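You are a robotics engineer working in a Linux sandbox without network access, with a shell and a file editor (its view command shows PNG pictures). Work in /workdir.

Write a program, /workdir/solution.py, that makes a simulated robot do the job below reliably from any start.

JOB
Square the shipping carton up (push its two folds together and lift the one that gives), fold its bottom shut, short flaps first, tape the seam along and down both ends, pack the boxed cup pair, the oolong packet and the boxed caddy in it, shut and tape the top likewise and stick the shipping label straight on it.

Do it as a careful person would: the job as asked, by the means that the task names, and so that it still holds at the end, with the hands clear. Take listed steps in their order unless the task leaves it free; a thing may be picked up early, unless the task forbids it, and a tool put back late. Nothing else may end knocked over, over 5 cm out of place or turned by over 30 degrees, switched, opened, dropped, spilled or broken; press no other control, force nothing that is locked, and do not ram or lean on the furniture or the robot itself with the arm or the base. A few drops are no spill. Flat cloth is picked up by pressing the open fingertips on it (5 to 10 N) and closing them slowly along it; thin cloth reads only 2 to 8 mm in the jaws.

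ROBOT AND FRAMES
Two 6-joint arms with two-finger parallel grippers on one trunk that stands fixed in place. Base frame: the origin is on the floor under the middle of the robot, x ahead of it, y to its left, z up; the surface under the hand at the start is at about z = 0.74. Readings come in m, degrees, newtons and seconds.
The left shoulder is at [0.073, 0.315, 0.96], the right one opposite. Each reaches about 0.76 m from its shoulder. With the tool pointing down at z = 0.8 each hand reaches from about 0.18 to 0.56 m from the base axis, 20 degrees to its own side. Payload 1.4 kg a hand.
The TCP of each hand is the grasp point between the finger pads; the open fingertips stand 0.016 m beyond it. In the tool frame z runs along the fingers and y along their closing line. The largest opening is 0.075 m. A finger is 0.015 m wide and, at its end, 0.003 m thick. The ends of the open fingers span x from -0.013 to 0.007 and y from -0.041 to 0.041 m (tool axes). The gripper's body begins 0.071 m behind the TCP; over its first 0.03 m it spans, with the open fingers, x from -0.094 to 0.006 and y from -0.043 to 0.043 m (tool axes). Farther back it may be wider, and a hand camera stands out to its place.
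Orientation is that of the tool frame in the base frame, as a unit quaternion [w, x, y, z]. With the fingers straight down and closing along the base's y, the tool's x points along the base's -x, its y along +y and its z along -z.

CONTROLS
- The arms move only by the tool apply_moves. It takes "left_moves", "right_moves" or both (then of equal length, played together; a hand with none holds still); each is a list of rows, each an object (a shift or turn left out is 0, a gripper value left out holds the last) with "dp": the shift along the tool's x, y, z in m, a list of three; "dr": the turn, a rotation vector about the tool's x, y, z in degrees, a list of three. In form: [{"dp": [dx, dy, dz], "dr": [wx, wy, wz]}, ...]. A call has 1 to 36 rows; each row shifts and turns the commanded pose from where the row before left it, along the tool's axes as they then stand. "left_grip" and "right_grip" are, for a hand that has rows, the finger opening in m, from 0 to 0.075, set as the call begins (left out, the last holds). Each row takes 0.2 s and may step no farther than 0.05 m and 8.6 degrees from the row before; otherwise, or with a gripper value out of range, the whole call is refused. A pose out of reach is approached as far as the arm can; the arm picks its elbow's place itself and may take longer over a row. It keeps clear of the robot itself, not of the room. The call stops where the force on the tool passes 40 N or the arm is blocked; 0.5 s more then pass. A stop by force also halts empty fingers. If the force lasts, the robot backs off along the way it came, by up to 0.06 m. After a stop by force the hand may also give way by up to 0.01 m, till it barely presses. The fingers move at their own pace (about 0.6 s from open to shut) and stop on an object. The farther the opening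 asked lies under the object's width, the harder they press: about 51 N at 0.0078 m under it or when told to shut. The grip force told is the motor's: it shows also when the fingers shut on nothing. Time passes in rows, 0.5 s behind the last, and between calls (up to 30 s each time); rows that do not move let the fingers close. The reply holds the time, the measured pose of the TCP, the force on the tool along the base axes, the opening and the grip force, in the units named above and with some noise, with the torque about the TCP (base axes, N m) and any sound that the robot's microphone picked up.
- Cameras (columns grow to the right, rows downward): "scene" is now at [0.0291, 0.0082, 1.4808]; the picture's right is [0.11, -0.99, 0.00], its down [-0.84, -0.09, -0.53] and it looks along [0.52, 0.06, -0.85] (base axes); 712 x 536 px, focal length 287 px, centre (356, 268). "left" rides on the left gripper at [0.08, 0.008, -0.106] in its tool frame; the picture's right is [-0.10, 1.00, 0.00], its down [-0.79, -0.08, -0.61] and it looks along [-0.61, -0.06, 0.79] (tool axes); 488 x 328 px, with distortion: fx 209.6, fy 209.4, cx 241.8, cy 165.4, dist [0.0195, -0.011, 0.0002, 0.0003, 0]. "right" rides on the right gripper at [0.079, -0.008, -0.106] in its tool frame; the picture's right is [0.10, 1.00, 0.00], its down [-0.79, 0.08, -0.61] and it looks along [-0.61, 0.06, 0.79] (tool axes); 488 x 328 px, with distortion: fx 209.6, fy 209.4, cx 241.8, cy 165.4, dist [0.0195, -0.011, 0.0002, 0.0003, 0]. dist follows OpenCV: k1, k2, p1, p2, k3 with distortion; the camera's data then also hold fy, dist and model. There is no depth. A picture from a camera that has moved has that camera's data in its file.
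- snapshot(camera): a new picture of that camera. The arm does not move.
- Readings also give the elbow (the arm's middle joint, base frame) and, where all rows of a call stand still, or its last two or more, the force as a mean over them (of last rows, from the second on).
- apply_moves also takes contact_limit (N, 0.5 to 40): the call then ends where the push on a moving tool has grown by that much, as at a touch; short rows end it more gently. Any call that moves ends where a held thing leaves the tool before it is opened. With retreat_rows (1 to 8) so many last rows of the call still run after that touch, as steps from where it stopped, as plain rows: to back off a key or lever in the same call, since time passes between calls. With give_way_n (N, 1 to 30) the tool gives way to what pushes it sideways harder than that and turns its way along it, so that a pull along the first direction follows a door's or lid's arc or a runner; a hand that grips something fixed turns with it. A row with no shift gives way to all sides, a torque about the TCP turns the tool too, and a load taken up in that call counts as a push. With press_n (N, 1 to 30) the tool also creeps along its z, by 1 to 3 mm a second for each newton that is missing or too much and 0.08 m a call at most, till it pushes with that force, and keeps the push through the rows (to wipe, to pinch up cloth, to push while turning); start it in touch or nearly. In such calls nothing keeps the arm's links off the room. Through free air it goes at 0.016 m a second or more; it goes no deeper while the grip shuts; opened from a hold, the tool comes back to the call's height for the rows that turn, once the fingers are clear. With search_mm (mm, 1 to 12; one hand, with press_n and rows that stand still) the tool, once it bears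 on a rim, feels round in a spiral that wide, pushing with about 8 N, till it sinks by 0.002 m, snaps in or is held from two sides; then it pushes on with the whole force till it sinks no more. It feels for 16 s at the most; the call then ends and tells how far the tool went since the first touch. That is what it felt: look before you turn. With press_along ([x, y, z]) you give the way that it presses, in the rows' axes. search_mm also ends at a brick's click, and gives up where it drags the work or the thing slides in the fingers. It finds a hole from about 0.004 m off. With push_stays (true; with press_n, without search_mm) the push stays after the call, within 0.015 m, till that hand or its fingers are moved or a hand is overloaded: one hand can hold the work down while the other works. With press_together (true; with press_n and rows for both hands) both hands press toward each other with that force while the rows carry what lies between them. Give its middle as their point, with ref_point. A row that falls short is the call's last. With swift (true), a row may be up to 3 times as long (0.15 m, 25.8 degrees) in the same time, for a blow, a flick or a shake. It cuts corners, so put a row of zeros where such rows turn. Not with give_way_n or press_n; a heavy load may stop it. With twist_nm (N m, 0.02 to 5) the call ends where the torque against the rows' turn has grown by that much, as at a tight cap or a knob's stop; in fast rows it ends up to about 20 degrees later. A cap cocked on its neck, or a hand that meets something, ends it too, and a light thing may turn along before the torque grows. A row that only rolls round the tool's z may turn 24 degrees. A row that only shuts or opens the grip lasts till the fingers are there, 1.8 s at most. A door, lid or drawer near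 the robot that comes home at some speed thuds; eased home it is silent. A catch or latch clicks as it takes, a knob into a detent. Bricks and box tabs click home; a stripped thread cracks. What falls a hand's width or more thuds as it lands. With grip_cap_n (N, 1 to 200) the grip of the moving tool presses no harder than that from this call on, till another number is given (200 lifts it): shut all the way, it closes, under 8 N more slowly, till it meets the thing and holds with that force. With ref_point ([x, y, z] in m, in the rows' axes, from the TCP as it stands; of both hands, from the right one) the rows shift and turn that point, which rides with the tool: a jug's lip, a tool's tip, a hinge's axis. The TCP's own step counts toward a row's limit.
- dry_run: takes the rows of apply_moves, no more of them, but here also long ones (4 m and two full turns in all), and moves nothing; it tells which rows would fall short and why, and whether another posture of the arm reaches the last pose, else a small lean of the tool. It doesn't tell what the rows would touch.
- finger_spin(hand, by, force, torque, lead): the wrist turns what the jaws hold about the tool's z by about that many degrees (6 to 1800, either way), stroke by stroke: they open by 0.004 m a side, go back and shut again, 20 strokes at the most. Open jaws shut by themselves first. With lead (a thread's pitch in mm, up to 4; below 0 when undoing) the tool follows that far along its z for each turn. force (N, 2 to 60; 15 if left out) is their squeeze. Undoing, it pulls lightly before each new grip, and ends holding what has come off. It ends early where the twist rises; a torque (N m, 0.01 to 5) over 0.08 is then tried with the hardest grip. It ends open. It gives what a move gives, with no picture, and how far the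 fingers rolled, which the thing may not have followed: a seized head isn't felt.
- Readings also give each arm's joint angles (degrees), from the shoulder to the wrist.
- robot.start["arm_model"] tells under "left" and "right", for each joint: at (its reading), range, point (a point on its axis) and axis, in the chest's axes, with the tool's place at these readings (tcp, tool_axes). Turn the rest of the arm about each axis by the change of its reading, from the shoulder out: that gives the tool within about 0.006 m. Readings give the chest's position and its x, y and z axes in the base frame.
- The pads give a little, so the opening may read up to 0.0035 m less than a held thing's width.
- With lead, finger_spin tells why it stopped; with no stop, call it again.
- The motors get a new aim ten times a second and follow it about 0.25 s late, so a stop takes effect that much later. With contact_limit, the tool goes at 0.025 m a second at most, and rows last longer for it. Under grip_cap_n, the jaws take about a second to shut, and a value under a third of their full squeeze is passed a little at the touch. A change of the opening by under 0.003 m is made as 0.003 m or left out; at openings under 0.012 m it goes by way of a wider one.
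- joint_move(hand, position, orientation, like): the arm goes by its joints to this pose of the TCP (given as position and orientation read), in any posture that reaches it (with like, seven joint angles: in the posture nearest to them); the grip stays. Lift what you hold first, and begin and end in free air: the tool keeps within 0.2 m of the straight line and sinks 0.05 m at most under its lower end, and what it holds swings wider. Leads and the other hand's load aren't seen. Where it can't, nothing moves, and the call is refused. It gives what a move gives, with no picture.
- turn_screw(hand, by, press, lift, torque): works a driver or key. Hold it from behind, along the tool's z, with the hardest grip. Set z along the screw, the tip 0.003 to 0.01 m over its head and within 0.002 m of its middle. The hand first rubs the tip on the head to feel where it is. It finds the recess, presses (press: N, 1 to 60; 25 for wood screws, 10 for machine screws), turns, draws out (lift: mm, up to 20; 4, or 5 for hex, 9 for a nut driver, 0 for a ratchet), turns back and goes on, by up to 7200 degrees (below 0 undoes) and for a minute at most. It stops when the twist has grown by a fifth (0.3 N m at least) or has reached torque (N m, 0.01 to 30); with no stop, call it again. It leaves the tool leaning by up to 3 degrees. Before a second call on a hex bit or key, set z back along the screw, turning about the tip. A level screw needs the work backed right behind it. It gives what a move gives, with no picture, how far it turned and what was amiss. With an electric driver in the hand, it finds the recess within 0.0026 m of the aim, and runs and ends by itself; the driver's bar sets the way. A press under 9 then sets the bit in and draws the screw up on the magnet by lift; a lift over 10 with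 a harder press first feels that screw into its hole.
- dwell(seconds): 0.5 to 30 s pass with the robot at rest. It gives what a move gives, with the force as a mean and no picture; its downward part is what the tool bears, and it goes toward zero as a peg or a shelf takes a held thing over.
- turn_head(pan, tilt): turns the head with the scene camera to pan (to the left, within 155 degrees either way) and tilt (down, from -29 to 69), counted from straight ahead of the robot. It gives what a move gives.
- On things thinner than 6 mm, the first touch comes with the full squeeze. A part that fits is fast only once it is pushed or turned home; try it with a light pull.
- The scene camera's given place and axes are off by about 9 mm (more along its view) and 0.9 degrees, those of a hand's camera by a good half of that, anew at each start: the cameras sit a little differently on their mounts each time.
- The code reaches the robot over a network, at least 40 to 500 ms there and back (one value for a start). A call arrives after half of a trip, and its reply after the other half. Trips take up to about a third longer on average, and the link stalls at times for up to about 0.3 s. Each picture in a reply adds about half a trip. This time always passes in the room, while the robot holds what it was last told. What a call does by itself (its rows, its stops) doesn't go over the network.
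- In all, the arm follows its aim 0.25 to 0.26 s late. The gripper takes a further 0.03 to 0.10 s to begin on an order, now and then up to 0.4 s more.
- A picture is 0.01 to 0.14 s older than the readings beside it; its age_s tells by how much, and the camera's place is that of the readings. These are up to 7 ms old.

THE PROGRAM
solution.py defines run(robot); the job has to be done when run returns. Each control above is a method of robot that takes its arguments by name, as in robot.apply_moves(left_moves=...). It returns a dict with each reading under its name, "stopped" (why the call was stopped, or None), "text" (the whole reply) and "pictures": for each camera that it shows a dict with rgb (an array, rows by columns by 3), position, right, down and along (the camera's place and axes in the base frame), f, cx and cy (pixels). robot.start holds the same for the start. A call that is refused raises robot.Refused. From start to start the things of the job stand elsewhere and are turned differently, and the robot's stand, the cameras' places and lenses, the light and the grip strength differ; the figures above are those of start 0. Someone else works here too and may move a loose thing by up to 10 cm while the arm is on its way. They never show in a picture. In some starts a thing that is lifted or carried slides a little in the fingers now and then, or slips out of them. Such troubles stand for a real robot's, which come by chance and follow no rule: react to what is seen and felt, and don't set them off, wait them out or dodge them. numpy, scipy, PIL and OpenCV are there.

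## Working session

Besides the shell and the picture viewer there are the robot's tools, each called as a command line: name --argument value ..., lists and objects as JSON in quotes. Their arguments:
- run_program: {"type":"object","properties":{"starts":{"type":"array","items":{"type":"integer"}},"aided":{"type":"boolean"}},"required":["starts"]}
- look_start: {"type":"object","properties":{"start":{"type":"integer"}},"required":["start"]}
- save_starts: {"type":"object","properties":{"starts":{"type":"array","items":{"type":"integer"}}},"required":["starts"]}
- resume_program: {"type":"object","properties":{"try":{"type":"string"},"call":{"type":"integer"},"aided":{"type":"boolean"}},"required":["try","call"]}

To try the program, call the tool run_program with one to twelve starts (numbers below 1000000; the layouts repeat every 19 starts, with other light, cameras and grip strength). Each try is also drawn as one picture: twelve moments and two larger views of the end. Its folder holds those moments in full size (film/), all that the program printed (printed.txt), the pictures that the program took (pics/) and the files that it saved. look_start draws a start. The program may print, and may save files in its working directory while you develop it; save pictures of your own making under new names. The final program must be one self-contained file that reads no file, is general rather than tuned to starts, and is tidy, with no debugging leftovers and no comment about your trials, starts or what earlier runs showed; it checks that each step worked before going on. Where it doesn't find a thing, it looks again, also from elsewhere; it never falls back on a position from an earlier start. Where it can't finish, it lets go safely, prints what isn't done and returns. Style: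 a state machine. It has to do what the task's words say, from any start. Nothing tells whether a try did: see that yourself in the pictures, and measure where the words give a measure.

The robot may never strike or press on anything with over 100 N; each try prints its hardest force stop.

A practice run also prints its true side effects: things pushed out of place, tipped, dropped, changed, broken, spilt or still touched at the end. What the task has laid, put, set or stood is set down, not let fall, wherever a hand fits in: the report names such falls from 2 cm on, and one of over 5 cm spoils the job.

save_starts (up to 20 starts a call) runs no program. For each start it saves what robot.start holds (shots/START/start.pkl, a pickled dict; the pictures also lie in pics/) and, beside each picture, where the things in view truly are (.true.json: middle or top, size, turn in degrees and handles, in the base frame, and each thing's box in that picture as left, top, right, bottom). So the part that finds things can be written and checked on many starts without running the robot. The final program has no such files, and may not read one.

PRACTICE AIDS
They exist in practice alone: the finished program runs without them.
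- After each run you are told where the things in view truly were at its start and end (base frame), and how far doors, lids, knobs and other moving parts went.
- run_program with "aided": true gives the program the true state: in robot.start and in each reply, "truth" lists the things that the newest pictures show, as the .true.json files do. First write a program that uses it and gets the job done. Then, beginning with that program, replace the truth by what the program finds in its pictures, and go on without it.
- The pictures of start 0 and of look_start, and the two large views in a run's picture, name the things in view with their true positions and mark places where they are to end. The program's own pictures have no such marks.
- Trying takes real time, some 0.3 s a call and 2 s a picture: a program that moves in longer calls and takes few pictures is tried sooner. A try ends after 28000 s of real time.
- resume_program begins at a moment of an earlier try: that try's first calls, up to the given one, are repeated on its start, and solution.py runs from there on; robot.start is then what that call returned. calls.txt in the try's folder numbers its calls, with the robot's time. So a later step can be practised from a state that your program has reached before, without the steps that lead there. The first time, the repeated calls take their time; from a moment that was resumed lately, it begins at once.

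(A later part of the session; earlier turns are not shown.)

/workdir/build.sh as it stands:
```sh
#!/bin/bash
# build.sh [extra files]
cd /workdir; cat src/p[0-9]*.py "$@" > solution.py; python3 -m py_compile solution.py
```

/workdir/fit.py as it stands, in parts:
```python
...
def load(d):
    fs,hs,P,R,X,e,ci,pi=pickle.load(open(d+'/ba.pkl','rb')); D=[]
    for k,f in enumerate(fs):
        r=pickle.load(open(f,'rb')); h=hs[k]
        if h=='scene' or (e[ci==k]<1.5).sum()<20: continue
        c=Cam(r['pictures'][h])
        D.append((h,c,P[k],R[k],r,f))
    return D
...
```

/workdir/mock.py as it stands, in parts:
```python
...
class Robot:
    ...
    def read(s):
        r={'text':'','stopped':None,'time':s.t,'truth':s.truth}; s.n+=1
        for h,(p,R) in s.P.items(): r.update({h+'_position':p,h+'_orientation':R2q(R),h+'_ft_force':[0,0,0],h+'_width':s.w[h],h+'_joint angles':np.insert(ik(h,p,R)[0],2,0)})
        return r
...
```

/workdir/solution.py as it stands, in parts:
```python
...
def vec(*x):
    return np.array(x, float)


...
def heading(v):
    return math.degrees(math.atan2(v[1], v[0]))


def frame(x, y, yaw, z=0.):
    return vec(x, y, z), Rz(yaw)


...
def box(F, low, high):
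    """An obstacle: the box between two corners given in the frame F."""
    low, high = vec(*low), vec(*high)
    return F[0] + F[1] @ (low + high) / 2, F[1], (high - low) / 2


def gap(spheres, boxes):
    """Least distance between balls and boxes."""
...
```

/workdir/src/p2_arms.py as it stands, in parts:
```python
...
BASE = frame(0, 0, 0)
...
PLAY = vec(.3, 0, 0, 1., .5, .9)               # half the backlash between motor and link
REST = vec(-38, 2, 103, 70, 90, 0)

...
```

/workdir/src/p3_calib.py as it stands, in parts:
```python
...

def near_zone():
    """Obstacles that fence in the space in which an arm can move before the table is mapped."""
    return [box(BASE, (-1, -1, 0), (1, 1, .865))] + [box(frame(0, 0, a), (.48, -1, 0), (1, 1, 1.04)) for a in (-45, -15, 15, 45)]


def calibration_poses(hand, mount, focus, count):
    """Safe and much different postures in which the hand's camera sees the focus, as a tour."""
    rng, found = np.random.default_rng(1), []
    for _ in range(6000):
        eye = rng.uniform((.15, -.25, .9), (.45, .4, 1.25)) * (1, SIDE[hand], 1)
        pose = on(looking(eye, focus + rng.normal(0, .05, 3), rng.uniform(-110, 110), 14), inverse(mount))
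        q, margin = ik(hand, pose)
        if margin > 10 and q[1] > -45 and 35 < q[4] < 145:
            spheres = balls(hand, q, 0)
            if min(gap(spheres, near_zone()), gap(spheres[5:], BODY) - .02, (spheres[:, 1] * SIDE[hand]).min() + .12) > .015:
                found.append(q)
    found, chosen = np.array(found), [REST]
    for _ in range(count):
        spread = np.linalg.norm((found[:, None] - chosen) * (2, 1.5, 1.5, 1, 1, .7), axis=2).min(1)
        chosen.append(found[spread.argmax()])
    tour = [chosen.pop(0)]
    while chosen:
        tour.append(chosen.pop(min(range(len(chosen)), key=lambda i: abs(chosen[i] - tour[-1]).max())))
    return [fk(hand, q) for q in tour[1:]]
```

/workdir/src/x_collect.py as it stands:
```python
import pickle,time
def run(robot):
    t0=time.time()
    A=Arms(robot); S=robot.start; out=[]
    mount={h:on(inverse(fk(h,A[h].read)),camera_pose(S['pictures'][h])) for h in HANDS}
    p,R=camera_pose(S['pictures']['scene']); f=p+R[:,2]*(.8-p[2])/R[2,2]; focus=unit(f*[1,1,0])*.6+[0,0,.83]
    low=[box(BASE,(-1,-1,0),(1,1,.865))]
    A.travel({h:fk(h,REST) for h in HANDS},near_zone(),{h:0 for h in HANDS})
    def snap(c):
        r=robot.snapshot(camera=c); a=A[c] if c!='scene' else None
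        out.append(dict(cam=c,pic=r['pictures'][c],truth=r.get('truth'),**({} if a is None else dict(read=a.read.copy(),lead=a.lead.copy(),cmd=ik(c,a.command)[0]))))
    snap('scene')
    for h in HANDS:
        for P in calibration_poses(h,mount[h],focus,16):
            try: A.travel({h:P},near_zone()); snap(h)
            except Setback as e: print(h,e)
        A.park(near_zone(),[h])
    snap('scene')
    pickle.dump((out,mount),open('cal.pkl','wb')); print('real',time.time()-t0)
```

run_program --starts '[4,7,13,8]' --aided true

```text
start 4: the program crashed; ended at 0 s after 0 calls; force stops 0; side effects: none; picture: runs/060_start4/film.png
truly, at the start (base frame, m): shipping carton middle [0.476, 0.105, 0.742], turned -76.0 degrees; boxed cup pair middle [0.46, 0.397, 0.759], turned -154.0 degrees; shipping carton inside top [0.435, 0.095, 0.813], turned -76.0 degrees; oolong packet middle [0.589, 0.274, 0.757], turned 7.0 degrees; boxed caddy middle [0.68, 0.384, 0.76], turned 14.0 degrees; shipping label middle [0.734, -0.338, 0.815], turned -90.0 degrees; shipping carton back bottom flap middle [0.428, -0.05, 0.751], turned to 0.0 degrees (shut 90.0, open 0.0); shipping carton left bottom flap middle [0.391, 0.115, 0.748], turned to 0.0 degrees (shut 90.0, open 0.0); shipping carton left wall middle [0.469, 0.135, 0.748], turned to 2.0 degrees (shut 90.0, open 0.0); shipping carton front bottom flap middle [0.395, 0.085, 0.742], turned to 0.0 degrees (shut 90.0, open 0.0); shipping carton left top flap middle [0.546, 0.154, 0.748], turned to 0.0 degrees (shut 90.0, open 0.0); millstone lid middle [0.445, 0.51, 0.752], turned 90.0 degrees; shipping carton back wall middle [0.51, -0.03, 0.751], turned to 178.0 degrees (shut 90.0, open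 0.0); shipping carton front top flap middle [0.557, 0.126, 0.742], turned to 0.0 degrees (shut 90.0, open 0.0); millstone bowl middle [0.575, 0.524, 0.771], turned -30.0 degrees; infuser basket middle [0.435, 0.6, 0.758], turned 90.0 degrees
truly, at the end (base frame, m): shipping carton middle [0.476, 0.105, 0.742], turned -76.0 degrees; boxed cup pair middle [0.46, 0.397, 0.759], turned -154.0 degrees; shipping carton inside top [0.435, 0.095, 0.813], turned -76.0 degrees; oolong packet middle [0.589, 0.274, 0.757], turned 7.0 degrees; boxed caddy middle [0.68, 0.384, 0.76], turned 14.0 degrees; shipping label middle [0.734, -0.338, 0.815], turned -90.0 degrees; shipping carton back bottom flap middle [0.428, -0.05, 0.751], turned to 0.0 degrees (shut 90.0, open 0.0); shipping carton left bottom flap middle [0.391, 0.115, 0.748], turned to 0.0 degrees (shut 90.0, open 0.0); shipping carton left wall middle [0.469, 0.135, 0.748], turned to 2.0 degrees (shut 90.0, open 0.0); shipping carton front bottom flap middle [0.395, 0.085, 0.742], turned to 0.0 degrees (shut 90.0, open 0.0); shipping carton left top flap middle [0.546, 0.154, 0.748], turned to 0.0 degrees (shut 90.0, open 0.0); millstone lid middle [0.445, 0.51, 0.752], turned 90.0 degrees; shipping carton back wall middle [0.51, -0.03, 0.751], turned to 178.0 degrees (shut 90.0, open 0.0); shipping carton front top flap middle [0.557, 0.126, 0.742], turned to 0.0 degrees (shut 90.0, open 0.0); millstone bowl middle [0.575, 0.524, 0.771], turned -30.0 degrees; infuser basket middle [0.435, 0.6, 0.758], turned 90.0 degrees
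truly, parts that move: shipping carton back bottom flap turns from 90 (shut) to 0 (open) degrees: 0 at the start, 0 to 0 on the way, 0 at the end; shipping carton left bottom flap turns from 90 (shut) to 0 (open) degrees: 0 at the start, 0 to 0 on the way, 0 at the end; shipping carton left wall turns from 90 (shut) to 0 (open) degrees: 2 at the start, 2 to 2 on the way, 2 at the end; shipping carton front bottom flap turns from 90 (shut) to 0 (open) degrees: 0 at the start, 0 to 0 on the way, 0 at the end; shipping carton left top flap turns from 90 (shut) to 0 (open) degrees: 0 at the start, 0 to 0 on the way, 0 at the end; shipping carton back wall turns from 90 (shut) to 0 (open) degrees: 178 at the start, 178 to 178 on the way, 178 at the end; shipping carton front top flap turns from 90 (shut) to 0 (open) degrees: 0 at the start, 0 to 0 on the way, 0 at the end
Traceback (most recent call last):
  File "solution.py", line 490, in run
    A.travel({h:fk(h,REST) for h in HANDS},near_zone(),{h:0 for h in HANDS})
    ~~~~~~~~^^^^^^^^^^^^^^^^^^^^^^^^^^^^^^^^^^^^^^^^^^^^^^^^^^^^^^^^^^^^^^^^
  File "solution.py", line 426, in travel
    raise Setback('there is no free way for the arm')
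<run_path>.Setback: there is no free way for the arm

start 7: the program crashed; ended at 0 s after 0 calls; force stops 0; side effects: none; picture: runs/060_start7/film.png
truly, at the start (base frame, m): boxed cup pair middle [0.333, 0.057, 0.759], turned -136.0 degrees; shipping carton inside top [0.292, -0.142, 0.813], turned -153.0 degrees; oolong packet middle [0.437, -0.046, 0.757], turned 150.0 degrees; boxed caddy middle [0.548, -0.096, 0.76], turned 110.0 degrees; shipping label middle [0.13, -0.619, 0.815], turned -134.0 degrees; carton leaflet middle [0.393, -0.412, 0.886], turned -134.0 degrees; shipping carton back top flap middle [0.225, -0.319, 0.751], turned to 0.0 degrees (shut 90.0, open 0.0); shipping carton front top flap middle [0.349, -0.254, 0.742], turned to 0.0 degrees (shut 90.0, open 0.0); shipping carton left top flap middle [0.374, -0.237, 0.748], turned to 0.0 degrees (shut 90.0, open 0.0); shipping carton back wall middle [0.187, -0.244, 0.751], turned to 178.0 degrees (shut 90.0, open 0.0); shipping carton left wall middle [0.338, -0.166, 0.748], turned to 2.0 degrees (shut 90.0, open 0.0); shipping carton back bottom flap middle [0.148, -0.17, 0.751], turned to 0.0 degrees (shut 90.0, open 0.0); shipping carton front bottom flap middle [0.272, -0.105, 0.742], turned to 0.0 degrees (shut 90.0, open 0.0); shipping carton left bottom flap middle [0.301, -0.095, 0.748], turned to 0.0 degrees (shut 90.0, open 0.0); millstone lid middle [0.534, 0.187, 0.752], turned 45.0 degrees; infuser basket middle [0.59, 0.258, 0.758], turned 45.0 degrees
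truly, at the end (base frame, m): boxed cup pair middle [0.333, 0.057, 0.759], turned -136.0 degrees; shipping carton inside top [0.292, -0.142, 0.813], turned -153.0 degrees; oolong packet middle [0.437, -0.046, 0.757], turned 150.0 degrees; boxed caddy middle [0.548, -0.096, 0.76], turned 110.0 degrees; shipping label middle [0.13, -0.619, 0.815], turned -134.0 degrees; carton leaflet middle [0.393, -0.412, 0.886], turned -134.0 degrees; shipping carton back top flap middle [0.225, -0.319, 0.751], turned to 0.0 degrees (shut 90.0, open 0.0); shipping carton front top flap middle [0.349, -0.254, 0.742], turned to 0.0 degrees (shut 90.0, open 0.0); shipping carton left top flap middle [0.374, -0.237, 0.748], turned to 0.0 degrees (shut 90.0, open 0.0); shipping carton back wall middle [0.187, -0.244, 0.751], turned to 178.0 degrees (shut 90.0, open 0.0); shipping carton left wall middle [0.338, -0.166, 0.748], turned to 2.0 degrees (shut 90.0, open 0.0); shipping carton back bottom flap middle [0.148, -0.17, 0.751], turned to 0.0 degrees (shut 90.0, open 0.0); shipping carton front bottom flap middle [0.272, -0.105, 0.742], turned to 0.0 degrees (shut 90.0, open 0.0); shipping carton left bottom flap middle [0.301, -0.095, 0.748], turned to 0.0 degrees (shut 90.0, open 0.0); millstone lid middle [0.534, 0.187, 0.752], turned 45.0 degrees; infuser basket middle [0.59, 0.258, 0.758], turned 45.0 degrees
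truly, parts that move: shipping carton back top flap turns from 90 (shut) to 0 (open) degrees: 0 at the start, 0 to 0 on the way, 0 at the end; shipping carton front top flap turns from 90 (shut) to 0 (open) degrees: 0 at the start, 0 to 0 on the way, 0 at the end; shipping carton left top flap turns from 90 (shut) to 0 (open) degrees: 0 at the start, 0 to 0 on the way, 0 at the end; shipping carton back wall turns from 90 (shut) to 0 (open) degrees: 178 at the start, 178 to 178 on the way, 178 at the end; shipping carton left wall turns from 90 (shut) to 0 (open) degrees: 2 at the start, 2 to 2 on the way, 2 at the end; shipping carton back bottom flap turns from 90 (shut) to 0 (open) degrees: 0 at the start, 0 to 0 on the way, 0 at the end; shipping carton front bottom flap turns from 90 (shut) to 0 (open) degrees: 0 at the start, 0 to 0 on the way, 0 at the end; shipping carton left bottom flap turns from 90 (shut) to 0 (open) degrees: 0 at the start, 0 to 0 on the way, 0 at the end
Traceback (most recent call last):
  File "solution.py", line 490, in run
    A.travel({h:fk(h,REST) for h in HANDS},near_zone(),{h:0 for h in HANDS})
    ~~~~~~~~^^^^^^^^^^^^^^^^^^^^^^^^^^^^^^^^^^^^^^^^^^^^^^^^^^^^^^^^^^^^^^^^
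  File "solution.py", line 426, in travel
    raise Setback('there is no free way for the arm')
<run_path>.Setback: there is no free way for the arm

start 13: the program crashed; ended at 0 s after 0 calls; force stops 0; side effects: none; picture: runs/060_start13/film.png
truly, at the start (base frame, m): shipping carton middle [0.314, 0.033, 0.742], turned -90.0 degrees; boxed cup pair middle [0.307, 0.403, 0.759], turned -68.0 degrees; shipping carton inside top [0.272, 0.033, 0.813], turned -90.0 degrees; oolong packet middle [0.216, 0.206, 0.757], turned -74.0 degrees; boxed caddy middle [0.419, 0.283, 0.76], turned 53.0 degrees; shipping label middle [0.537, -0.267, 0.815], turned -90.0 degrees; shipping carton front bottom flap middle [0.23, 0.033, 0.742], turned to 0.0 degrees (shut 90.0, open 0.0); shipping carton left bottom flap middle [0.234, 0.063, 0.748], turned to 0.0 degrees (shut 90.0, open 0.0); shipping carton back bottom flap middle [0.23, -0.107, 0.751], turned to 0.0 degrees (shut 90.0, open 0.0); shipping carton left wall middle [0.314, 0.063, 0.748], turned to 2.0 degrees (shut 90.0, open 0.0); shipping carton back wall middle [0.313, -0.107, 0.751], turned to 178.0 degrees (shut 90.0, open 0.0); shipping carton front top flap middle [0.398, 0.033, 0.742], turned to 0.0 degrees (shut 90.0, open 0.0); shipping carton left top flap middle [0.394, 0.063, 0.748], turned to 0.0 degrees (shut 90.0, open 0.0); shipping carton back top flap middle [0.397, -0.107, 0.751], turned to 0.0 degrees (shut 90.0, open 0.0); millstone bowl middle [0.375, 0.524, 0.771], turned -30.0 degrees; millstone lid middle [0.245, 0.51, 0.752], turned 90.0 degrees
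truly, at the end (base frame, m): shipping carton middle [0.314, 0.033, 0.742], turned -90.0 degrees; boxed cup pair middle [0.307, 0.403, 0.759], turned -68.0 degrees; shipping carton inside top [0.272, 0.033, 0.813], turned -90.0 degrees; oolong packet middle [0.216, 0.206, 0.757], turned -74.0 degrees; boxed caddy middle [0.419, 0.283, 0.76], turned 53.0 degrees; shipping label middle [0.537, -0.267, 0.815], turned -90.0 degrees; shipping carton front bottom flap middle [0.23, 0.033, 0.742], turned to 0.0 degrees (shut 90.0, open 0.0); shipping carton left bottom flap middle [0.234, 0.063, 0.748], turned to 0.0 degrees (shut 90.0, open 0.0); shipping carton back bottom flap middle [0.23, -0.107, 0.751], turned to 0.0 degrees (shut 90.0, open 0.0); shipping carton left wall middle [0.314, 0.063, 0.748], turned to 2.0 degrees (shut 90.0, open 0.0); shipping carton back wall middle [0.313, -0.107, 0.751], turned to 178.0 degrees (shut 90.0, open 0.0); shipping carton front top flap middle [0.398, 0.033, 0.742], turned to 0.0 degrees (shut 90.0, open 0.0); shipping carton left top flap middle [0.394, 0.063, 0.748], turned to 0.0 degrees (shut 90.0, open 0.0); shipping carton back top flap middle [0.397, -0.107, 0.751], turned to 0.0 degrees (shut 90.0, open 0.0); millstone bowl middle [0.375, 0.524, 0.771], turned -30.0 degrees; millstone lid middle [0.245, 0.51, 0.752], turned 90.0 degrees
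truly, parts that move: shipping carton front bottom flap turns from 90 (shut) to 0 (open) degrees: 0 at the start, 0 to 0 on the way, 0 at the end; shipping carton left bottom flap turns from 90 (shut) to 0 (open) degrees: 0 at the start, 0 to 0 on the way, 0 at the end; shipping carton back bottom flap turns from 90 (shut) to 0 (open) degrees: 0 at the start, 0 to 0 on the way, 0 at the end; shipping carton left wall turns from 90 (shut) to 0 (open) degrees: 2 at the start, 2 to 2 on the way, 2 at the end; shipping carton back wall turns from 90 (shut) to 0 (open) degrees: 178 at the start, 178 to 178 on the way, 178 at the end; shipping carton front top flap turns from 90 (shut) to 0 (open) degrees: 0 at the start, 0 to 0 on the way, 0 at the end; shipping carton left top flap turns from 90 (shut) to 0 (open) degrees: 0 at the start, 0 to 0 on the way, 0 at the end; shipping carton back top flap turns from 90 (shut) to 0 (open) degrees: 0 at the start, 0 to 0 on the way, 0 at the end
Traceback (most recent call last):
  File "solution.py", line 490, in run
    A.travel({h:fk(h,REST) for h in HANDS},near_zone(),{h:0 for h in HANDS})
    ~~~~~~~~^^^^^^^^^^^^^^^^^^^^^^^^^^^^^^^^^^^^^^^^^^^^^^^^^^^^^^^^^^^^^^^^
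  File "solution.py", line 426, in travel
    raise Setback('there is no free way for the arm')
<run_path>.Setback: there is no free way for the arm

start 8: the program crashed; ended at 0 s after 0 calls; force stops 0; side effects: none; picture: runs/060_start8/film.png
truly, at the start (base frame, m): shipping carton middle [0.331, 0.105, 0.742], turned -65.0 degrees; boxed cup pair middle [0.346, 0.405, 0.759], turned -32.0 degrees; shipping carton inside top [0.293, 0.087, 0.813], turned -65.0 degrees; oolong packet middle [0.367, 0.287, 0.757], turned 94.0 degrees; boxed caddy middle [0.265, 0.3, 0.76], turned 158.0 degrees; shipping label middle [0.578, -0.268, 0.815], turned -88.0 degrees; shipping carton front bottom flap middle [0.255, 0.069, 0.742], turned to 0.0 degrees (shut 90.0, open 0.0); shipping carton left bottom flap middle [0.246, 0.098, 0.748], turned to 0.0 degrees (shut 90.0, open 0.0); shipping carton back bottom flap middle [0.315, -0.057, 0.751], turned to 0.0 degrees (shut 90.0, open 0.0); shipping carton left wall middle [0.318, 0.132, 0.748], turned to 2.0 degrees (shut 90.0, open 0.0); shipping carton back wall middle [0.39, -0.021, 0.751], turned to 178.0 degrees (shut 90.0, open 0.0); shipping carton left top flap middle [0.39, 0.167, 0.748], turned to 0.0 degrees (shut 90.0, open 0.0); shipping carton front top flap middle [0.407, 0.141, 0.742], turned to 0.0 degrees (shut 90.0, open 0.0); shipping carton back top flap middle [0.466, 0.015, 0.751], turned to 0.0 degrees (shut 90.0, open 0.0); red tape gun middle [0.379, -0.24, 0.769], turned 0.0 degrees; carton leaflet middle [0.587, 0.202, 0.886], turned -86.0 degrees
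truly, at the end (base frame, m): shipping carton middle [0.331, 0.105, 0.742], turned -65.0 degrees; boxed cup pair middle [0.346, 0.405, 0.759], turned -32.0 degrees; shipping carton inside top [0.293, 0.087, 0.813], turned -65.0 degrees; oolong packet middle [0.367, 0.287, 0.757], turned 94.0 degrees; boxed caddy middle [0.265, 0.3, 0.76], turned 158.0 degrees; shipping label middle [0.578, -0.268, 0.815], turned -88.0 degrees; shipping carton front bottom flap middle [0.255, 0.069, 0.742], turned to 0.0 degrees (shut 90.0, open 0.0); shipping carton left bottom flap middle [0.246, 0.098, 0.748], turned to 0.0 degrees (shut 90.0, open 0.0); shipping carton back bottom flap middle [0.315, -0.057, 0.751], turned to 0.0 degrees (shut 90.0, open 0.0); shipping carton left wall middle [0.318, 0.132, 0.748], turned to 2.0 degrees (shut 90.0, open 0.0); shipping carton back wall middle [0.39, -0.021, 0.751], turned to 178.0 degrees (shut 90.0, open 0.0); shipping carton left top flap middle [0.39, 0.167, 0.748], turned to 0.0 degrees (shut 90.0, open 0.0); shipping carton front top flap middle [0.407, 0.141, 0.742], turned to 0.0 degrees (shut 90.0, open 0.0); shipping carton back top flap middle [0.466, 0.015, 0.751], turned to 0.0 degrees (shut 90.0, open 0.0); red tape gun middle [0.379, -0.24, 0.769], turned 0.0 degrees; carton leaflet middle [0.587, 0.202, 0.886], turned -86.0 degrees
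truly, parts that move: shipping carton front bottom flap turns from 90 (shut) to 0 (open) degrees: 0 at the start, 0 to 0 on the way, 0 at the end; shipping carton left bottom flap turns from 90 (shut) to 0 (open) degrees: 0 at the start, 0 to 0 on the way, 0 at the end; shipping carton back bottom flap turns from 90 (shut) to 0 (open) degrees: 0 at the start, 0 to 0 on the way, 0 at the end; shipping carton left wall turns from 90 (shut) to 0 (open) degrees: 2 at the start, 2 to 2 on the way, 2 at the end; shipping carton back wall turns from 90 (shut) to 0 (open) degrees: 178 at the start, 178 to 178 on the way, 178 at the end; shipping carton left top flap turns from 90 (shut) to 0 (open) degrees: 0 at the start, 0 to 0 on the way, 0 at the end; shipping carton front top flap turns from 90 (shut) to 0 (open) degrees: 0 at the start, 0 to 0 on the way, 0 at the end; shipping carton back top flap turns from 90 (shut) to 0 (open) degrees: 0 at the start, 0 to 0 on the way, 0 at the end
Traceback (most recent call last):
  File "solution.py", line 490, in run
    A.travel({h:fk(h,REST) for h in HANDS},near_zone(),{h:0 for h in HANDS})
    ~~~~~~~~^^^^^^^^^^^^^^^^^^^^^^^^^^^^^^^^^^^^^^^^^^^^^^^^^^^^^^^^^^^^^^^^
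  File "solution.py", line 426, in travel
    raise Setback('there is no free way for the arm')
<run_path>.Setback: there is no free way for the arm
```

```bash
cd /workdir; ls runs | tail -4; tail -n 3 runs/06*/printed.txt
```

```text
060_start13
060_start4
060_start7
060_start8
==> runs/060_start13/printed.txt <==
  File "solution.py", line 426, in travel
    raise Setback('there is no free way for the arm')
<run_path>.Setback: there is no free way for the arm

==> runs/060_start4/printed.txt <==
  File "solution.py", line 426, in travel
    raise Setback('there is no free way for the arm')
<run_path>.Setback: there is no free way for the arm

==> runs/060_start7/printed.txt <==
  File "solution.py", line 426, in travel
    raise Setback('there is no free way for the arm')
<run_path>.Setback: there is no free way for the arm

==> runs/060_start8/printed.txt <==
  File "solution.py", line 426, in travel
    raise Setback('there is no free way for the arm')
<run_path>.Setback: there is no free way for the arm
```

```bash
cd /workdir; python3 - <<'P'
import re
s=open('src/p2_arms.py').read()
s=s.replace("REST = vec(-38, 2, 103, 70, 90, 0)","REST = vec(-35, -20, 120, 70, 90, 0)")
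open('src/p2_arms.py','w').write(s)
s=open('src/p3_calib.py').read()
s=s.replace('''def near_zone():
    """Obstacles that fence in the space in which an arm can move before the table is mapped."""
    return [box(BASE, (-1, -1, 0), (1, 1, .865))] + [box(frame(0, 0, a), (.48, -1, 0), (1, 1, 1.04)) for a in (-45, -15, 15, 45)]
''','''def near_zone(focus):
    """Obstacles that fence in the space in which an arm can move before the table is mapped."""
    return [box(BASE, (-1, -1, 0), (1, 1, .865))] + [box(frame(0, 0, heading(focus) + a), (.5, -1, 0), (1, 1, 1.04))
                                                     for a in (-15, 10)]
''').replace("gap(spheres, near_zone())","gap(spheres, fence)").replace("rng, found = np.random.default_rng(1), []","rng, found, fence = np.random.default_rng(1), [], near_zone(focus)")
open('src/p3_calib.py','w').write(s)
s=open('src/x_collect.py').read().replace('near_zone()','near_zone(focus)')
open('src/x_collect.py','w').write(s)
P
cat > mock2.py <<'EOF'
import pickle,sys,os,copy
import numpy as np
class Mock:
    class Refused(Exception): pass
    def __init__(s,G,start):
        s.G=G; s.start=pickle.load(open(f'/workdir/shots/{start}/start.pkl','rb')); s.r={k:v for k,v in s.start.items() if k not in('pictures','arm_model')}
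        s.cmd={h:G['fk'](h,np.delete(s.start[h+'_joint angles'],2)) for h in G['HANDS']}; s.calls=0; s.pics=0; s.r['text']=''
    def apply_moves(s,**k):
        G=s.G; s.calls+=1; n=set()
        for h in G['HANDS']:
            rows=k.get(h+'_moves')
            if h+'_grip' in k: assert rows and 0<=k[h+'_grip']<=.075; s.r[h+'_width']=k[h+'_grip']
            if not rows: continue
            n.add(len(rows)); assert 0<len(rows)<=36
            for r in rows:
                assert np.linalg.norm(r['dp'])<=.05 and np.linalg.norm(r['dr'])<=8.6
                s.cmd[h]=G['on'](s.cmd[h],(np.array(r['dp']),G['rotmat'](r['dr'])))
            q=G['ik'](h,s.cmd[h])[0]; a=s.arms[h] if hasattr(s,'arms') else None
            if a: q=q-a.lead*a.friction-np.degrees(G['torques'](h,q,a.push,a.point)/G['STIFFNESS'])
            s.r[h+'_joint angles']=list(np.insert(q,2,0))
        assert len(n)==1; s.r['time']+=.2*n.pop()+.8
        return dict(s.r)
    def dwell(s,seconds): s.r['time']+=seconds; s.calls+=1; return dict(s.r)
    def turn_head(s,**k): return dict(s.r)
    def snapshot(s,camera): s.pics+=1; return dict(stopped=None,text='',pictures={camera:s.start['pictures'][camera]})
if __name__=='__main__':
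    os.chdir('/workdir/tmp'); G={}; exec(compile(open('/workdir/solution.py').read(),'/workdir/solution.py','exec'),G)
    for st in sys.argv[1:]:
        m=Mock(G,st); G['run'](m); print(st,'calls',m.calls,'pics',m.pics,'time',round(m.r['time']))
EOF
./build.sh src/x_collect.py; python3 mock2.py 4 7 13 8 14
```

```text
real 2.406839370727539
4 calls 38 pics 34 time 169
real 2.0244860649108887
7 calls 35 pics 34 time 147
real 2.1546969413757324
13 calls 37 pics 34 time 161
real 2.192075252532959
8 calls 38 pics 34 time 167
real 2.3148365020751953
14 calls 37 pics 34 time 162
```

run_program --starts '[4,7,13,8]' --aided true

```text
start 4: the program ran to its end; ended at 188 s after 72 calls; force stops 0; side effects: none; picture: runs/061_start4/film.png
truly, at the start (base frame, m): shipping carton middle [0.476, 0.105, 0.742], turned -76.0 degrees; boxed cup pair middle [0.46, 0.397, 0.759], turned -154.0 degrees; shipping carton inside top [0.435, 0.095, 0.813], turned -76.0 degrees; oolong packet middle [0.589, 0.274, 0.757], turned 7.0 degrees; boxed caddy middle [0.68, 0.384, 0.76], turned 14.0 degrees; shipping label middle [0.734, -0.338, 0.815], turned -90.0 degrees; shipping carton back bottom flap middle [0.428, -0.05, 0.751], turned to 0.0 degrees (shut 90.0, open 0.0); shipping carton left bottom flap middle [0.391, 0.115, 0.748], turned to 0.0 degrees (shut 90.0, open 0.0); shipping carton left wall middle [0.469, 0.135, 0.748], turned to 2.0 degrees (shut 90.0, open 0.0); shipping carton front bottom flap middle [0.395, 0.085, 0.742], turned to 0.0 degrees (shut 90.0, open 0.0); shipping carton left top flap middle [0.546, 0.154, 0.748], turned to 0.0 degrees (shut 90.0, open 0.0); millstone lid middle [0.445, 0.51, 0.752], turned 90.0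 degrees; shipping carton back wall middle [0.51, -0.03, 0.751], turned to 178.0 degrees (shut 90.0, open 0.0); shipping carton front top flap middle [0.557, 0.126, 0.742], turned to 0.0 degrees (shut 90.0, open 0.0); millstone bowl middle [0.575, 0.524, 0.771], turned -30.0 degrees; infuser basket middle [0.435, 0.6, 0.758], turned 90.0 degrees
truly, at the end (base frame, m): shipping carton middle [0.476, 0.105, 0.742], turned -76.0 degrees; boxed cup pair middle [0.46, 0.397, 0.759], turned -154.0 degrees; shipping carton inside top [0.435, 0.095, 0.813], turned -76.0 degrees; oolong packet middle [0.589, 0.274, 0.757], turned 7.0 degrees; boxed caddy middle [0.68, 0.384, 0.76], turned 14.0 degrees; shipping label middle [0.734, -0.338, 0.815], turned -90.0 degrees; tasting cup middle [0.34, -0.5, 0.754], turned 90.0 degrees; tasting cup middle [0.34, -0.58, 0.754], turned 90.0 degrees; tasting cup middle [0.42, -0.5, 0.754], turned 90.0 degrees; millstone lid middle [0.445, 0.51, 0.752], turned 90.0 degrees; tasting cup middle [0.42, -0.58, 0.754], turned 90.0 degrees; infuser basket middle [0.435, 0.6, 0.758], turned 90.0 degrees; tasting cup middle [0.5, -0.5, 0.754], turned 90.0 degrees; shipping carton left bottom flap middle [0.391, 0.115, 0.748], turned to 0.0 degrees (shut 90.0, open 0.0); tasting cup middle [0.5, -0.58, 0.754], turned 90.0 degrees; shipping carton front bottom flap middle [0.395, 0.085, 0.742], turned to 0.0 degrees (shut 90.0, open 0.0)
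truly, parts that move: shipping carton back bottom flap turns from 90 (shut) to 0 (open) degrees: 0 at the start, 0 to 0 on the way, 0 at the end; shipping carton left bottom flap turns from 90 (shut) to 0 (open) degrees: 0 at the start, 0 to 0 on the way, 0 at the end; shipping carton left wall turns from 90 (shut) to 0 (open) degrees: 2 at the start, 2 to 2 on the way, 2 at the end; shipping carton front bottom flap turns from 90 (shut) to 0 (open) degrees: 0 at the start, 0 to 0 on the way, 0 at the end; shipping carton left top flap turns from 90 (shut) to 0 (open) degrees: 0 at the start, 0 to 0 on the way, 0 at the end; shipping carton back wall turns from 90 (shut) to 0 (open) degrees: 178 at the start, 178 to 178 on the way, 178 at the end; shipping carton front top flap turns from 90 (shut) to 0 (open) degrees: 0 at the start, 0 to 0 on the way, 0 at the end; shipping carton right bottom flap turns from 90 (shut) to 0 (open) degrees: -0 at the start, -0 to -0 on the way, -0 at the end
real 139.35879778862

start 7: the program ran to its end; ended at 167 s after 68 calls; force stops 0; side effects: none; picture: runs/061_start7/film.png
truly, at the start (base frame, m): boxed cup pair middle [0.333, 0.057, 0.759], turned -136.0 degrees; shipping carton inside top [0.292, -0.142, 0.813], turned -153.0 degrees; oolong packet middle [0.437, -0.046, 0.757], turned 150.0 degrees; boxed caddy middle [0.548, -0.096, 0.76], turned 110.0 degrees; shipping label middle [0.13, -0.619, 0.815], turned -134.0 degrees; carton leaflet middle [0.393, -0.412, 0.886], turned -134.0 degrees; shipping carton back top flap middle [0.225, -0.319, 0.751], turned to 0.0 degrees (shut 90.0, open 0.0); shipping carton front top flap middle [0.349, -0.254, 0.742], turned to 0.0 degrees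 (shut 90.0, open 0.0); shipping carton left top flap middle [0.374, -0.237, 0.748], turned to 0.0 degrees (shut 90.0, open 0.0); shipping carton back wall middle [0.187, -0.244, 0.751], turned to 178.0 degrees (shut 90.0, open 0.0); shipping carton left wall middle [0.338, -0.166, 0.748], turned to 2.0 degrees (shut 90.0, open 0.0); shipping carton back bottom flap middle [0.148, -0.17, 0.751], turned to 0.0 degrees (shut 90.0, open 0.0); shipping carton front bottom flap middle [0.272, -0.105, 0.742], turned to 0.0 degrees (shut 90.0, open 0.0); shipping carton left bottom flap middle [0.301, -0.095, 0.748], turned to 0.0 degrees (shut 90.0, open 0.0); millstone lid middle [0.534, 0.187, 0.752], turned 45.0 degrees; infuser basket middle [0.59, 0.258, 0.758], turned 45.0 degrees
truly, at the end (base frame, m): boxed cup pair middle [0.333, 0.057, 0.759], turned -136.0 degrees; shipping carton inside top [0.292, -0.142, 0.813], turned -153.0 degrees; oolong packet middle [0.437, -0.046, 0.757], turned 150.0 degrees; boxed caddy middle [0.548, -0.096, 0.76], turned 110.0 degrees; shipping label middle [0.13, -0.619, 0.815], turned -134.0 degrees; carton leaflet middle [0.393, -0.412, 0.886], turned -134.0 degrees; shipping carton back top flap middle [0.225, -0.319, 0.751], turned to 0.0 degrees (shut 90.0, open 0.0); red tape gun middle [0.027, -0.437, 0.769], turned -45.0 degrees; shipping carton back wall middle [0.187, -0.244, 0.751], turned to 178.0 degrees (shut 90.0, open 0.0); shipping carton front top flap middle [0.349, -0.254, 0.742], turned to 0.0 degrees (shut 90.0, open 0.0); label feeder middle [0.154, -0.642, 0.777], turned -134.0 degrees; shipping carton left top flap middle [0.374, -0.237, 0.748], turned to 0.0 degrees (shut 90.0, open 0.0); shipping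 carton back bottom flap middle [0.148, -0.17, 0.751], turned to 0.0 degrees (shut 90.0, open 0.0); shipping carton left wall middle [0.338, -0.166, 0.748], turned to 2.0 degrees (shut 90.0, open 0.0); shipping carton front bottom flap middle [0.272, -0.105, 0.742], turned to 0.0 degrees (shut 90.0, open 0.0); shipping carton left bottom flap middle [0.301, -0.095, 0.748], turned to 0.0 degrees (shut 90.0, open 0.0)
truly, parts that move: shipping carton back top flap turns from 90 (shut) to 0 (open) degrees: 0 at the start, 0 to 0 on the way, 0 at the end; shipping carton front top flap turns from 90 (shut) to 0 (open) degrees: 0 at the start, 0 to 0 on the way, 0 at the end; shipping carton left top flap turns from 90 (shut) to 0 (open) degrees: 0 at the start, 0 to 0 on the way, 0 at the end; shipping carton back wall turns from 90 (shut) to 0 (open) degrees: 178 at the start, 178 to 178 on the way, 178 at the end; shipping carton left wall turns from 90 (shut) to 0 (open) degrees: 2 at the start, 2 to 2 on the way, 2 at the end; shipping carton back bottom flap turns from 90 (shut) to 0 (open) degrees: 0 at the start, 0 to 0 on the way, 0 at the end; shipping carton front bottom flap turns from 90 (shut) to 0 (open) degrees: 0 at the start, 0 to 0 on the way, 0 at the end; shipping carton left bottom flap turns from 90 (shut) to 0 (open) degrees: 0 at the start, 0 to 0 on the way, 0 at the end
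right the arm was stopped on its way: stopped in row 21 (right hand): the arm was blocked (forearm on something outside); the commanded pose is now the measured one
real 124.48125386238098

start 13: the program ran to its end; ended at 167 s after 71 calls; force stops 0; side effects: none; picture: runs/061_start13/film.png
truly, at the start (base frame, m): shipping carton middle [0.314, 0.033, 0.742], turned -90.0 degrees; boxed cup pair middle [0.307, 0.403, 0.759], turned -68.0 degrees; shipping carton inside top [0.272, 0.033, 0.813], turned -90.0 degrees; oolong packet middle [0.216, 0.206, 0.757], turned -74.0 degrees; boxed caddy middle [0.419, 0.283, 0.76], turned 53.0 degrees; shipping label middle [0.537, -0.267, 0.815], turned -90.0 degrees; shipping carton front bottom flap middle [0.23, 0.033, 0.742], turned to 0.0 degrees (shut 90.0, open 0.0); shipping carton left bottom flap middle [0.234, 0.063, 0.748], turned to 0.0 degrees (shut 90.0, open 0.0); shipping carton back bottom flap middle [0.23, -0.107, 0.751], turned to 0.0 degrees (shut 90.0, open 0.0); shipping carton left wall middle [0.314, 0.063, 0.748], turned to 2.0 degrees (shut 90.0, open 0.0); shipping carton back wall middle [0.313, -0.107, 0.751], turned to 178.0 degrees (shut 90.0, open 0.0); shipping carton front top flap middle [0.398, 0.033, 0.742], turned to 0.0 degrees (shut 90.0, open 0.0); shipping carton left top flap middle [0.394, 0.063, 0.748], turned to 0.0 degrees (shut 90.0, open 0.0); shipping carton back top flap middle [0.397, -0.107, 0.751], turned to 0.0 degrees (shut 90.0, open 0.0); millstone bowl middle [0.375, 0.524, 0.771], turned -30.0 degrees; millstone lid middle [0.245, 0.51, 0.752], turned 90.0 degrees
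truly, at the end (base frame, m): shipping carton middle [0.314, 0.033, 0.742], turned -90.0 degrees; boxed cup pair middle [0.307, 0.403, 0.759], turned -68.0 degrees; shipping carton inside top [0.272, 0.033, 0.813], turned -90.0 degrees; oolong packet middle [0.216, 0.206, 0.757], turned -74.0 degrees; boxed caddy middle [0.419, 0.283, 0.76], turned 53.0 degrees; shipping label middle [0.537, -0.267, 0.815], turned -90.0 degrees; tasting cup middle [0.22, -0.5, 0.754], turned 90.0 degrees; tasting cup middle [0.14, -0.5, 0.754], turned 90.0 degrees; millstone lid middle [0.245, 0.51, 0.752], turned 90.0 degrees; tasting cup middle [0.3, -0.5, 0.754], turned 90.0 degrees; tasting cup middle [0.22, -0.58, 0.754], turned 90.0 degrees; tasting cup middle [0.14, -0.58, 0.754], turned 90.0 degrees; millstone bowl middle [0.375, 0.524, 0.771], turned -30.0 degrees; infuser basket middle [0.235, 0.6, 0.758], turned 90.0 degrees; red tape gun middle [0.323, -0.274, 0.769], turned 2.0 degrees; tasting cup middle [0.3, -0.58, 0.754], turned 90.0 degrees
truly, parts that move: shipping carton front bottom flap turns from 90 (shut) to 0 (open) degrees: 0 at the start, 0 to 0 on the way, 0 at the end; shipping carton left bottom flap turns from 90 (shut) to 0 (open) degrees: 0 at the start, 0 to 0 on the way, 0 at the end; shipping carton back bottom flap turns from 90 (shut) to 0 (open) degrees: 0 at the start, 0 to 0 on the way, 0 at the end; shipping carton left wall turns from 90 (shut) to 0 (open) degrees: 2 at the start, 2 to 2 on the way, 2 at the end; shipping carton back wall turns from 90 (shut) to 0 (open) degrees: 178 at the start, 178 to 178 on the way, 178 at the end; shipping carton front top flap turns from 90 (shut) to 0 (open) degrees: 0 at the start, 0 to 0 on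 the way, 0 at the end; shipping carton left top flap turns from 90 (shut) to 0 (open) degrees: 0 at the start, 0 to 0 on the way, 0 at the end; shipping carton back top flap turns from 90 (shut) to 0 (open) degrees: 0 at the start, 0 to 0 on the way, 0 at the end
real 126.79722571372986

start 8: the program ran to its end; ended at 168 s after 72 calls; force stops 0; side effects: none; picture: runs/061_start8/film.png
truly, at the start (base frame, m): shipping carton middle [0.331, 0.105, 0.742], turned -65.0 degrees; boxed cup pair middle [0.346, 0.405, 0.759], turned -32.0 degrees; shipping carton inside top [0.293, 0.087, 0.813], turned -65.0 degrees; oolong packet middle [0.367, 0.287, 0.757], turned 94.0 degrees; boxed caddy middle [0.265, 0.3, 0.76], turned 158.0 degrees; shipping label middle [0.578, -0.268, 0.815], turned -88.0 degrees; shipping carton front bottom flap middle [0.255, 0.069, 0.742], turned to 0.0 degrees (shut 90.0, open 0.0); shipping carton left bottom flap middle [0.246, 0.098, 0.748], turned to 0.0 degrees (shut 90.0, open 0.0); shipping carton back bottom flap middle [0.315, -0.057, 0.751], turned to 0.0 degrees (shut 90.0, open 0.0); shipping carton left wall middle [0.318, 0.132, 0.748], turned to 2.0 degrees (shut 90.0, open 0.0); shipping carton back wall middle [0.39, -0.021, 0.751], turned to 178.0 degrees (shut 90.0, open 0.0); shipping carton left top flap middle [0.39, 0.167, 0.748], turned to 0.0 degrees (shut 90.0, open 0.0); shipping carton front top flap middle [0.407, 0.141, 0.742], turned to 0.0 degrees (shut 90.0, open 0.0); shipping carton back top flap middle [0.466, 0.015, 0.751], turned to 0.0 degrees (shut 90.0, open 0.0); red tape gun middle [0.379, -0.24, 0.769], turned 0.0 degrees; carton leaflet middle [0.587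, 0.202, 0.886], turned -86.0 degrees
truly, at the end (base frame, m): boxed cup pair middle [0.346, 0.405, 0.759], turned -32.0 degrees; shipping carton inside top [0.293, 0.087, 0.813], turned -65.0 degrees; oolong packet middle [0.367, 0.287, 0.757], turned 94.0 degrees; boxed caddy middle [0.265, 0.3, 0.76], turned 158.0 degrees; shipping label middle [0.578, -0.268, 0.815], turned -88.0 degrees; tasting cup middle [0.19, -0.45, 0.754], turned 90.0 degrees; tasting cup middle [0.27, -0.45, 0.754], turned 90.0 degrees; tasting cup middle [0.19, -0.53, 0.754], turned 90.0 degrees; tasting cup middle [0.27, -0.53, 0.754], turned 90.0 degrees; tasting cup middle [0.35, -0.45, 0.754], turned 90.0 degrees; millstone lid middle [0.295, 0.56, 0.752], turned 90.0 degrees; tasting cup middle [0.35, -0.53, 0.754], turned 90.0 degrees; red tape gun middle [0.379, -0.24, 0.769], turned 0.0 degrees; little teapot middle [0.439, -0.494, 0.765], turned -82.0 degrees; infuser basket middle [0.285, 0.65, 0.758], turned 90.0 degrees; millstone bowl middle [0.425, 0.574, 0.771], turned -30.0 degrees
truly, parts that move: shipping carton front bottom flap turns from 90 (shut) to 0 (open) degrees: 0 at the start, 0 to 0 on the way, 0 at the end; shipping carton left bottom flap turns from 90 (shut) to 0 (open) degrees: 0 at the start, 0 to 0 on the way, 0 at the end; shipping carton back bottom flap turns from 90 (shut) to 0 (open) degrees: 0 at the start, 0 to 0 on the way, 0 at the end; shipping carton left wall turns from 90 (shut) to 0 (open) degrees: 2 at the start, 2 to 2 on the way, 2 at the end; shipping carton back wall turns from 90 (shut) to 0 (open) degrees: 178 at the start, 178 to 178 on the way, 178 at the end; shipping carton left top flap turns from 90 (shut) to 0 (open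) degrees: 0 at the start, 0 to 0 on the way, 0 at the end; shipping carton front top flap turns from 90 (shut) to 0 (open) degrees: 0 at the start, 0 to 0 on the way, 0 at the end; shipping carton back top flap turns from 90 (shut) to 0 (open) degrees: 0 at the start, 0 to 0 on the way, 0 at the end
real 130.40461993217468
```

```bash
cd /workdir; tail -n 3 runs/061*/printed.txt; tail -qn1 runs/061*/calls.txt
```

```text
==> runs/061_start13/printed.txt <==
real 126.79722571372986

==> runs/061_start4/printed.txt <==
real 139.35879778862

==> runs/061_start7/printed.txt <==
right the arm was stopped on its way: stopped in row 21 (right hand): the arm was blocked (forearm on something outside); the commanded pose is now the measured one
real 124.48125386238098

==> runs/061_start8/printed.txt <==
real 130.40461993217468
71 167.3 s snapshot
72 187.7 s snapshot
68 166.1 s snapshot
72 167.5 s snapshot
```

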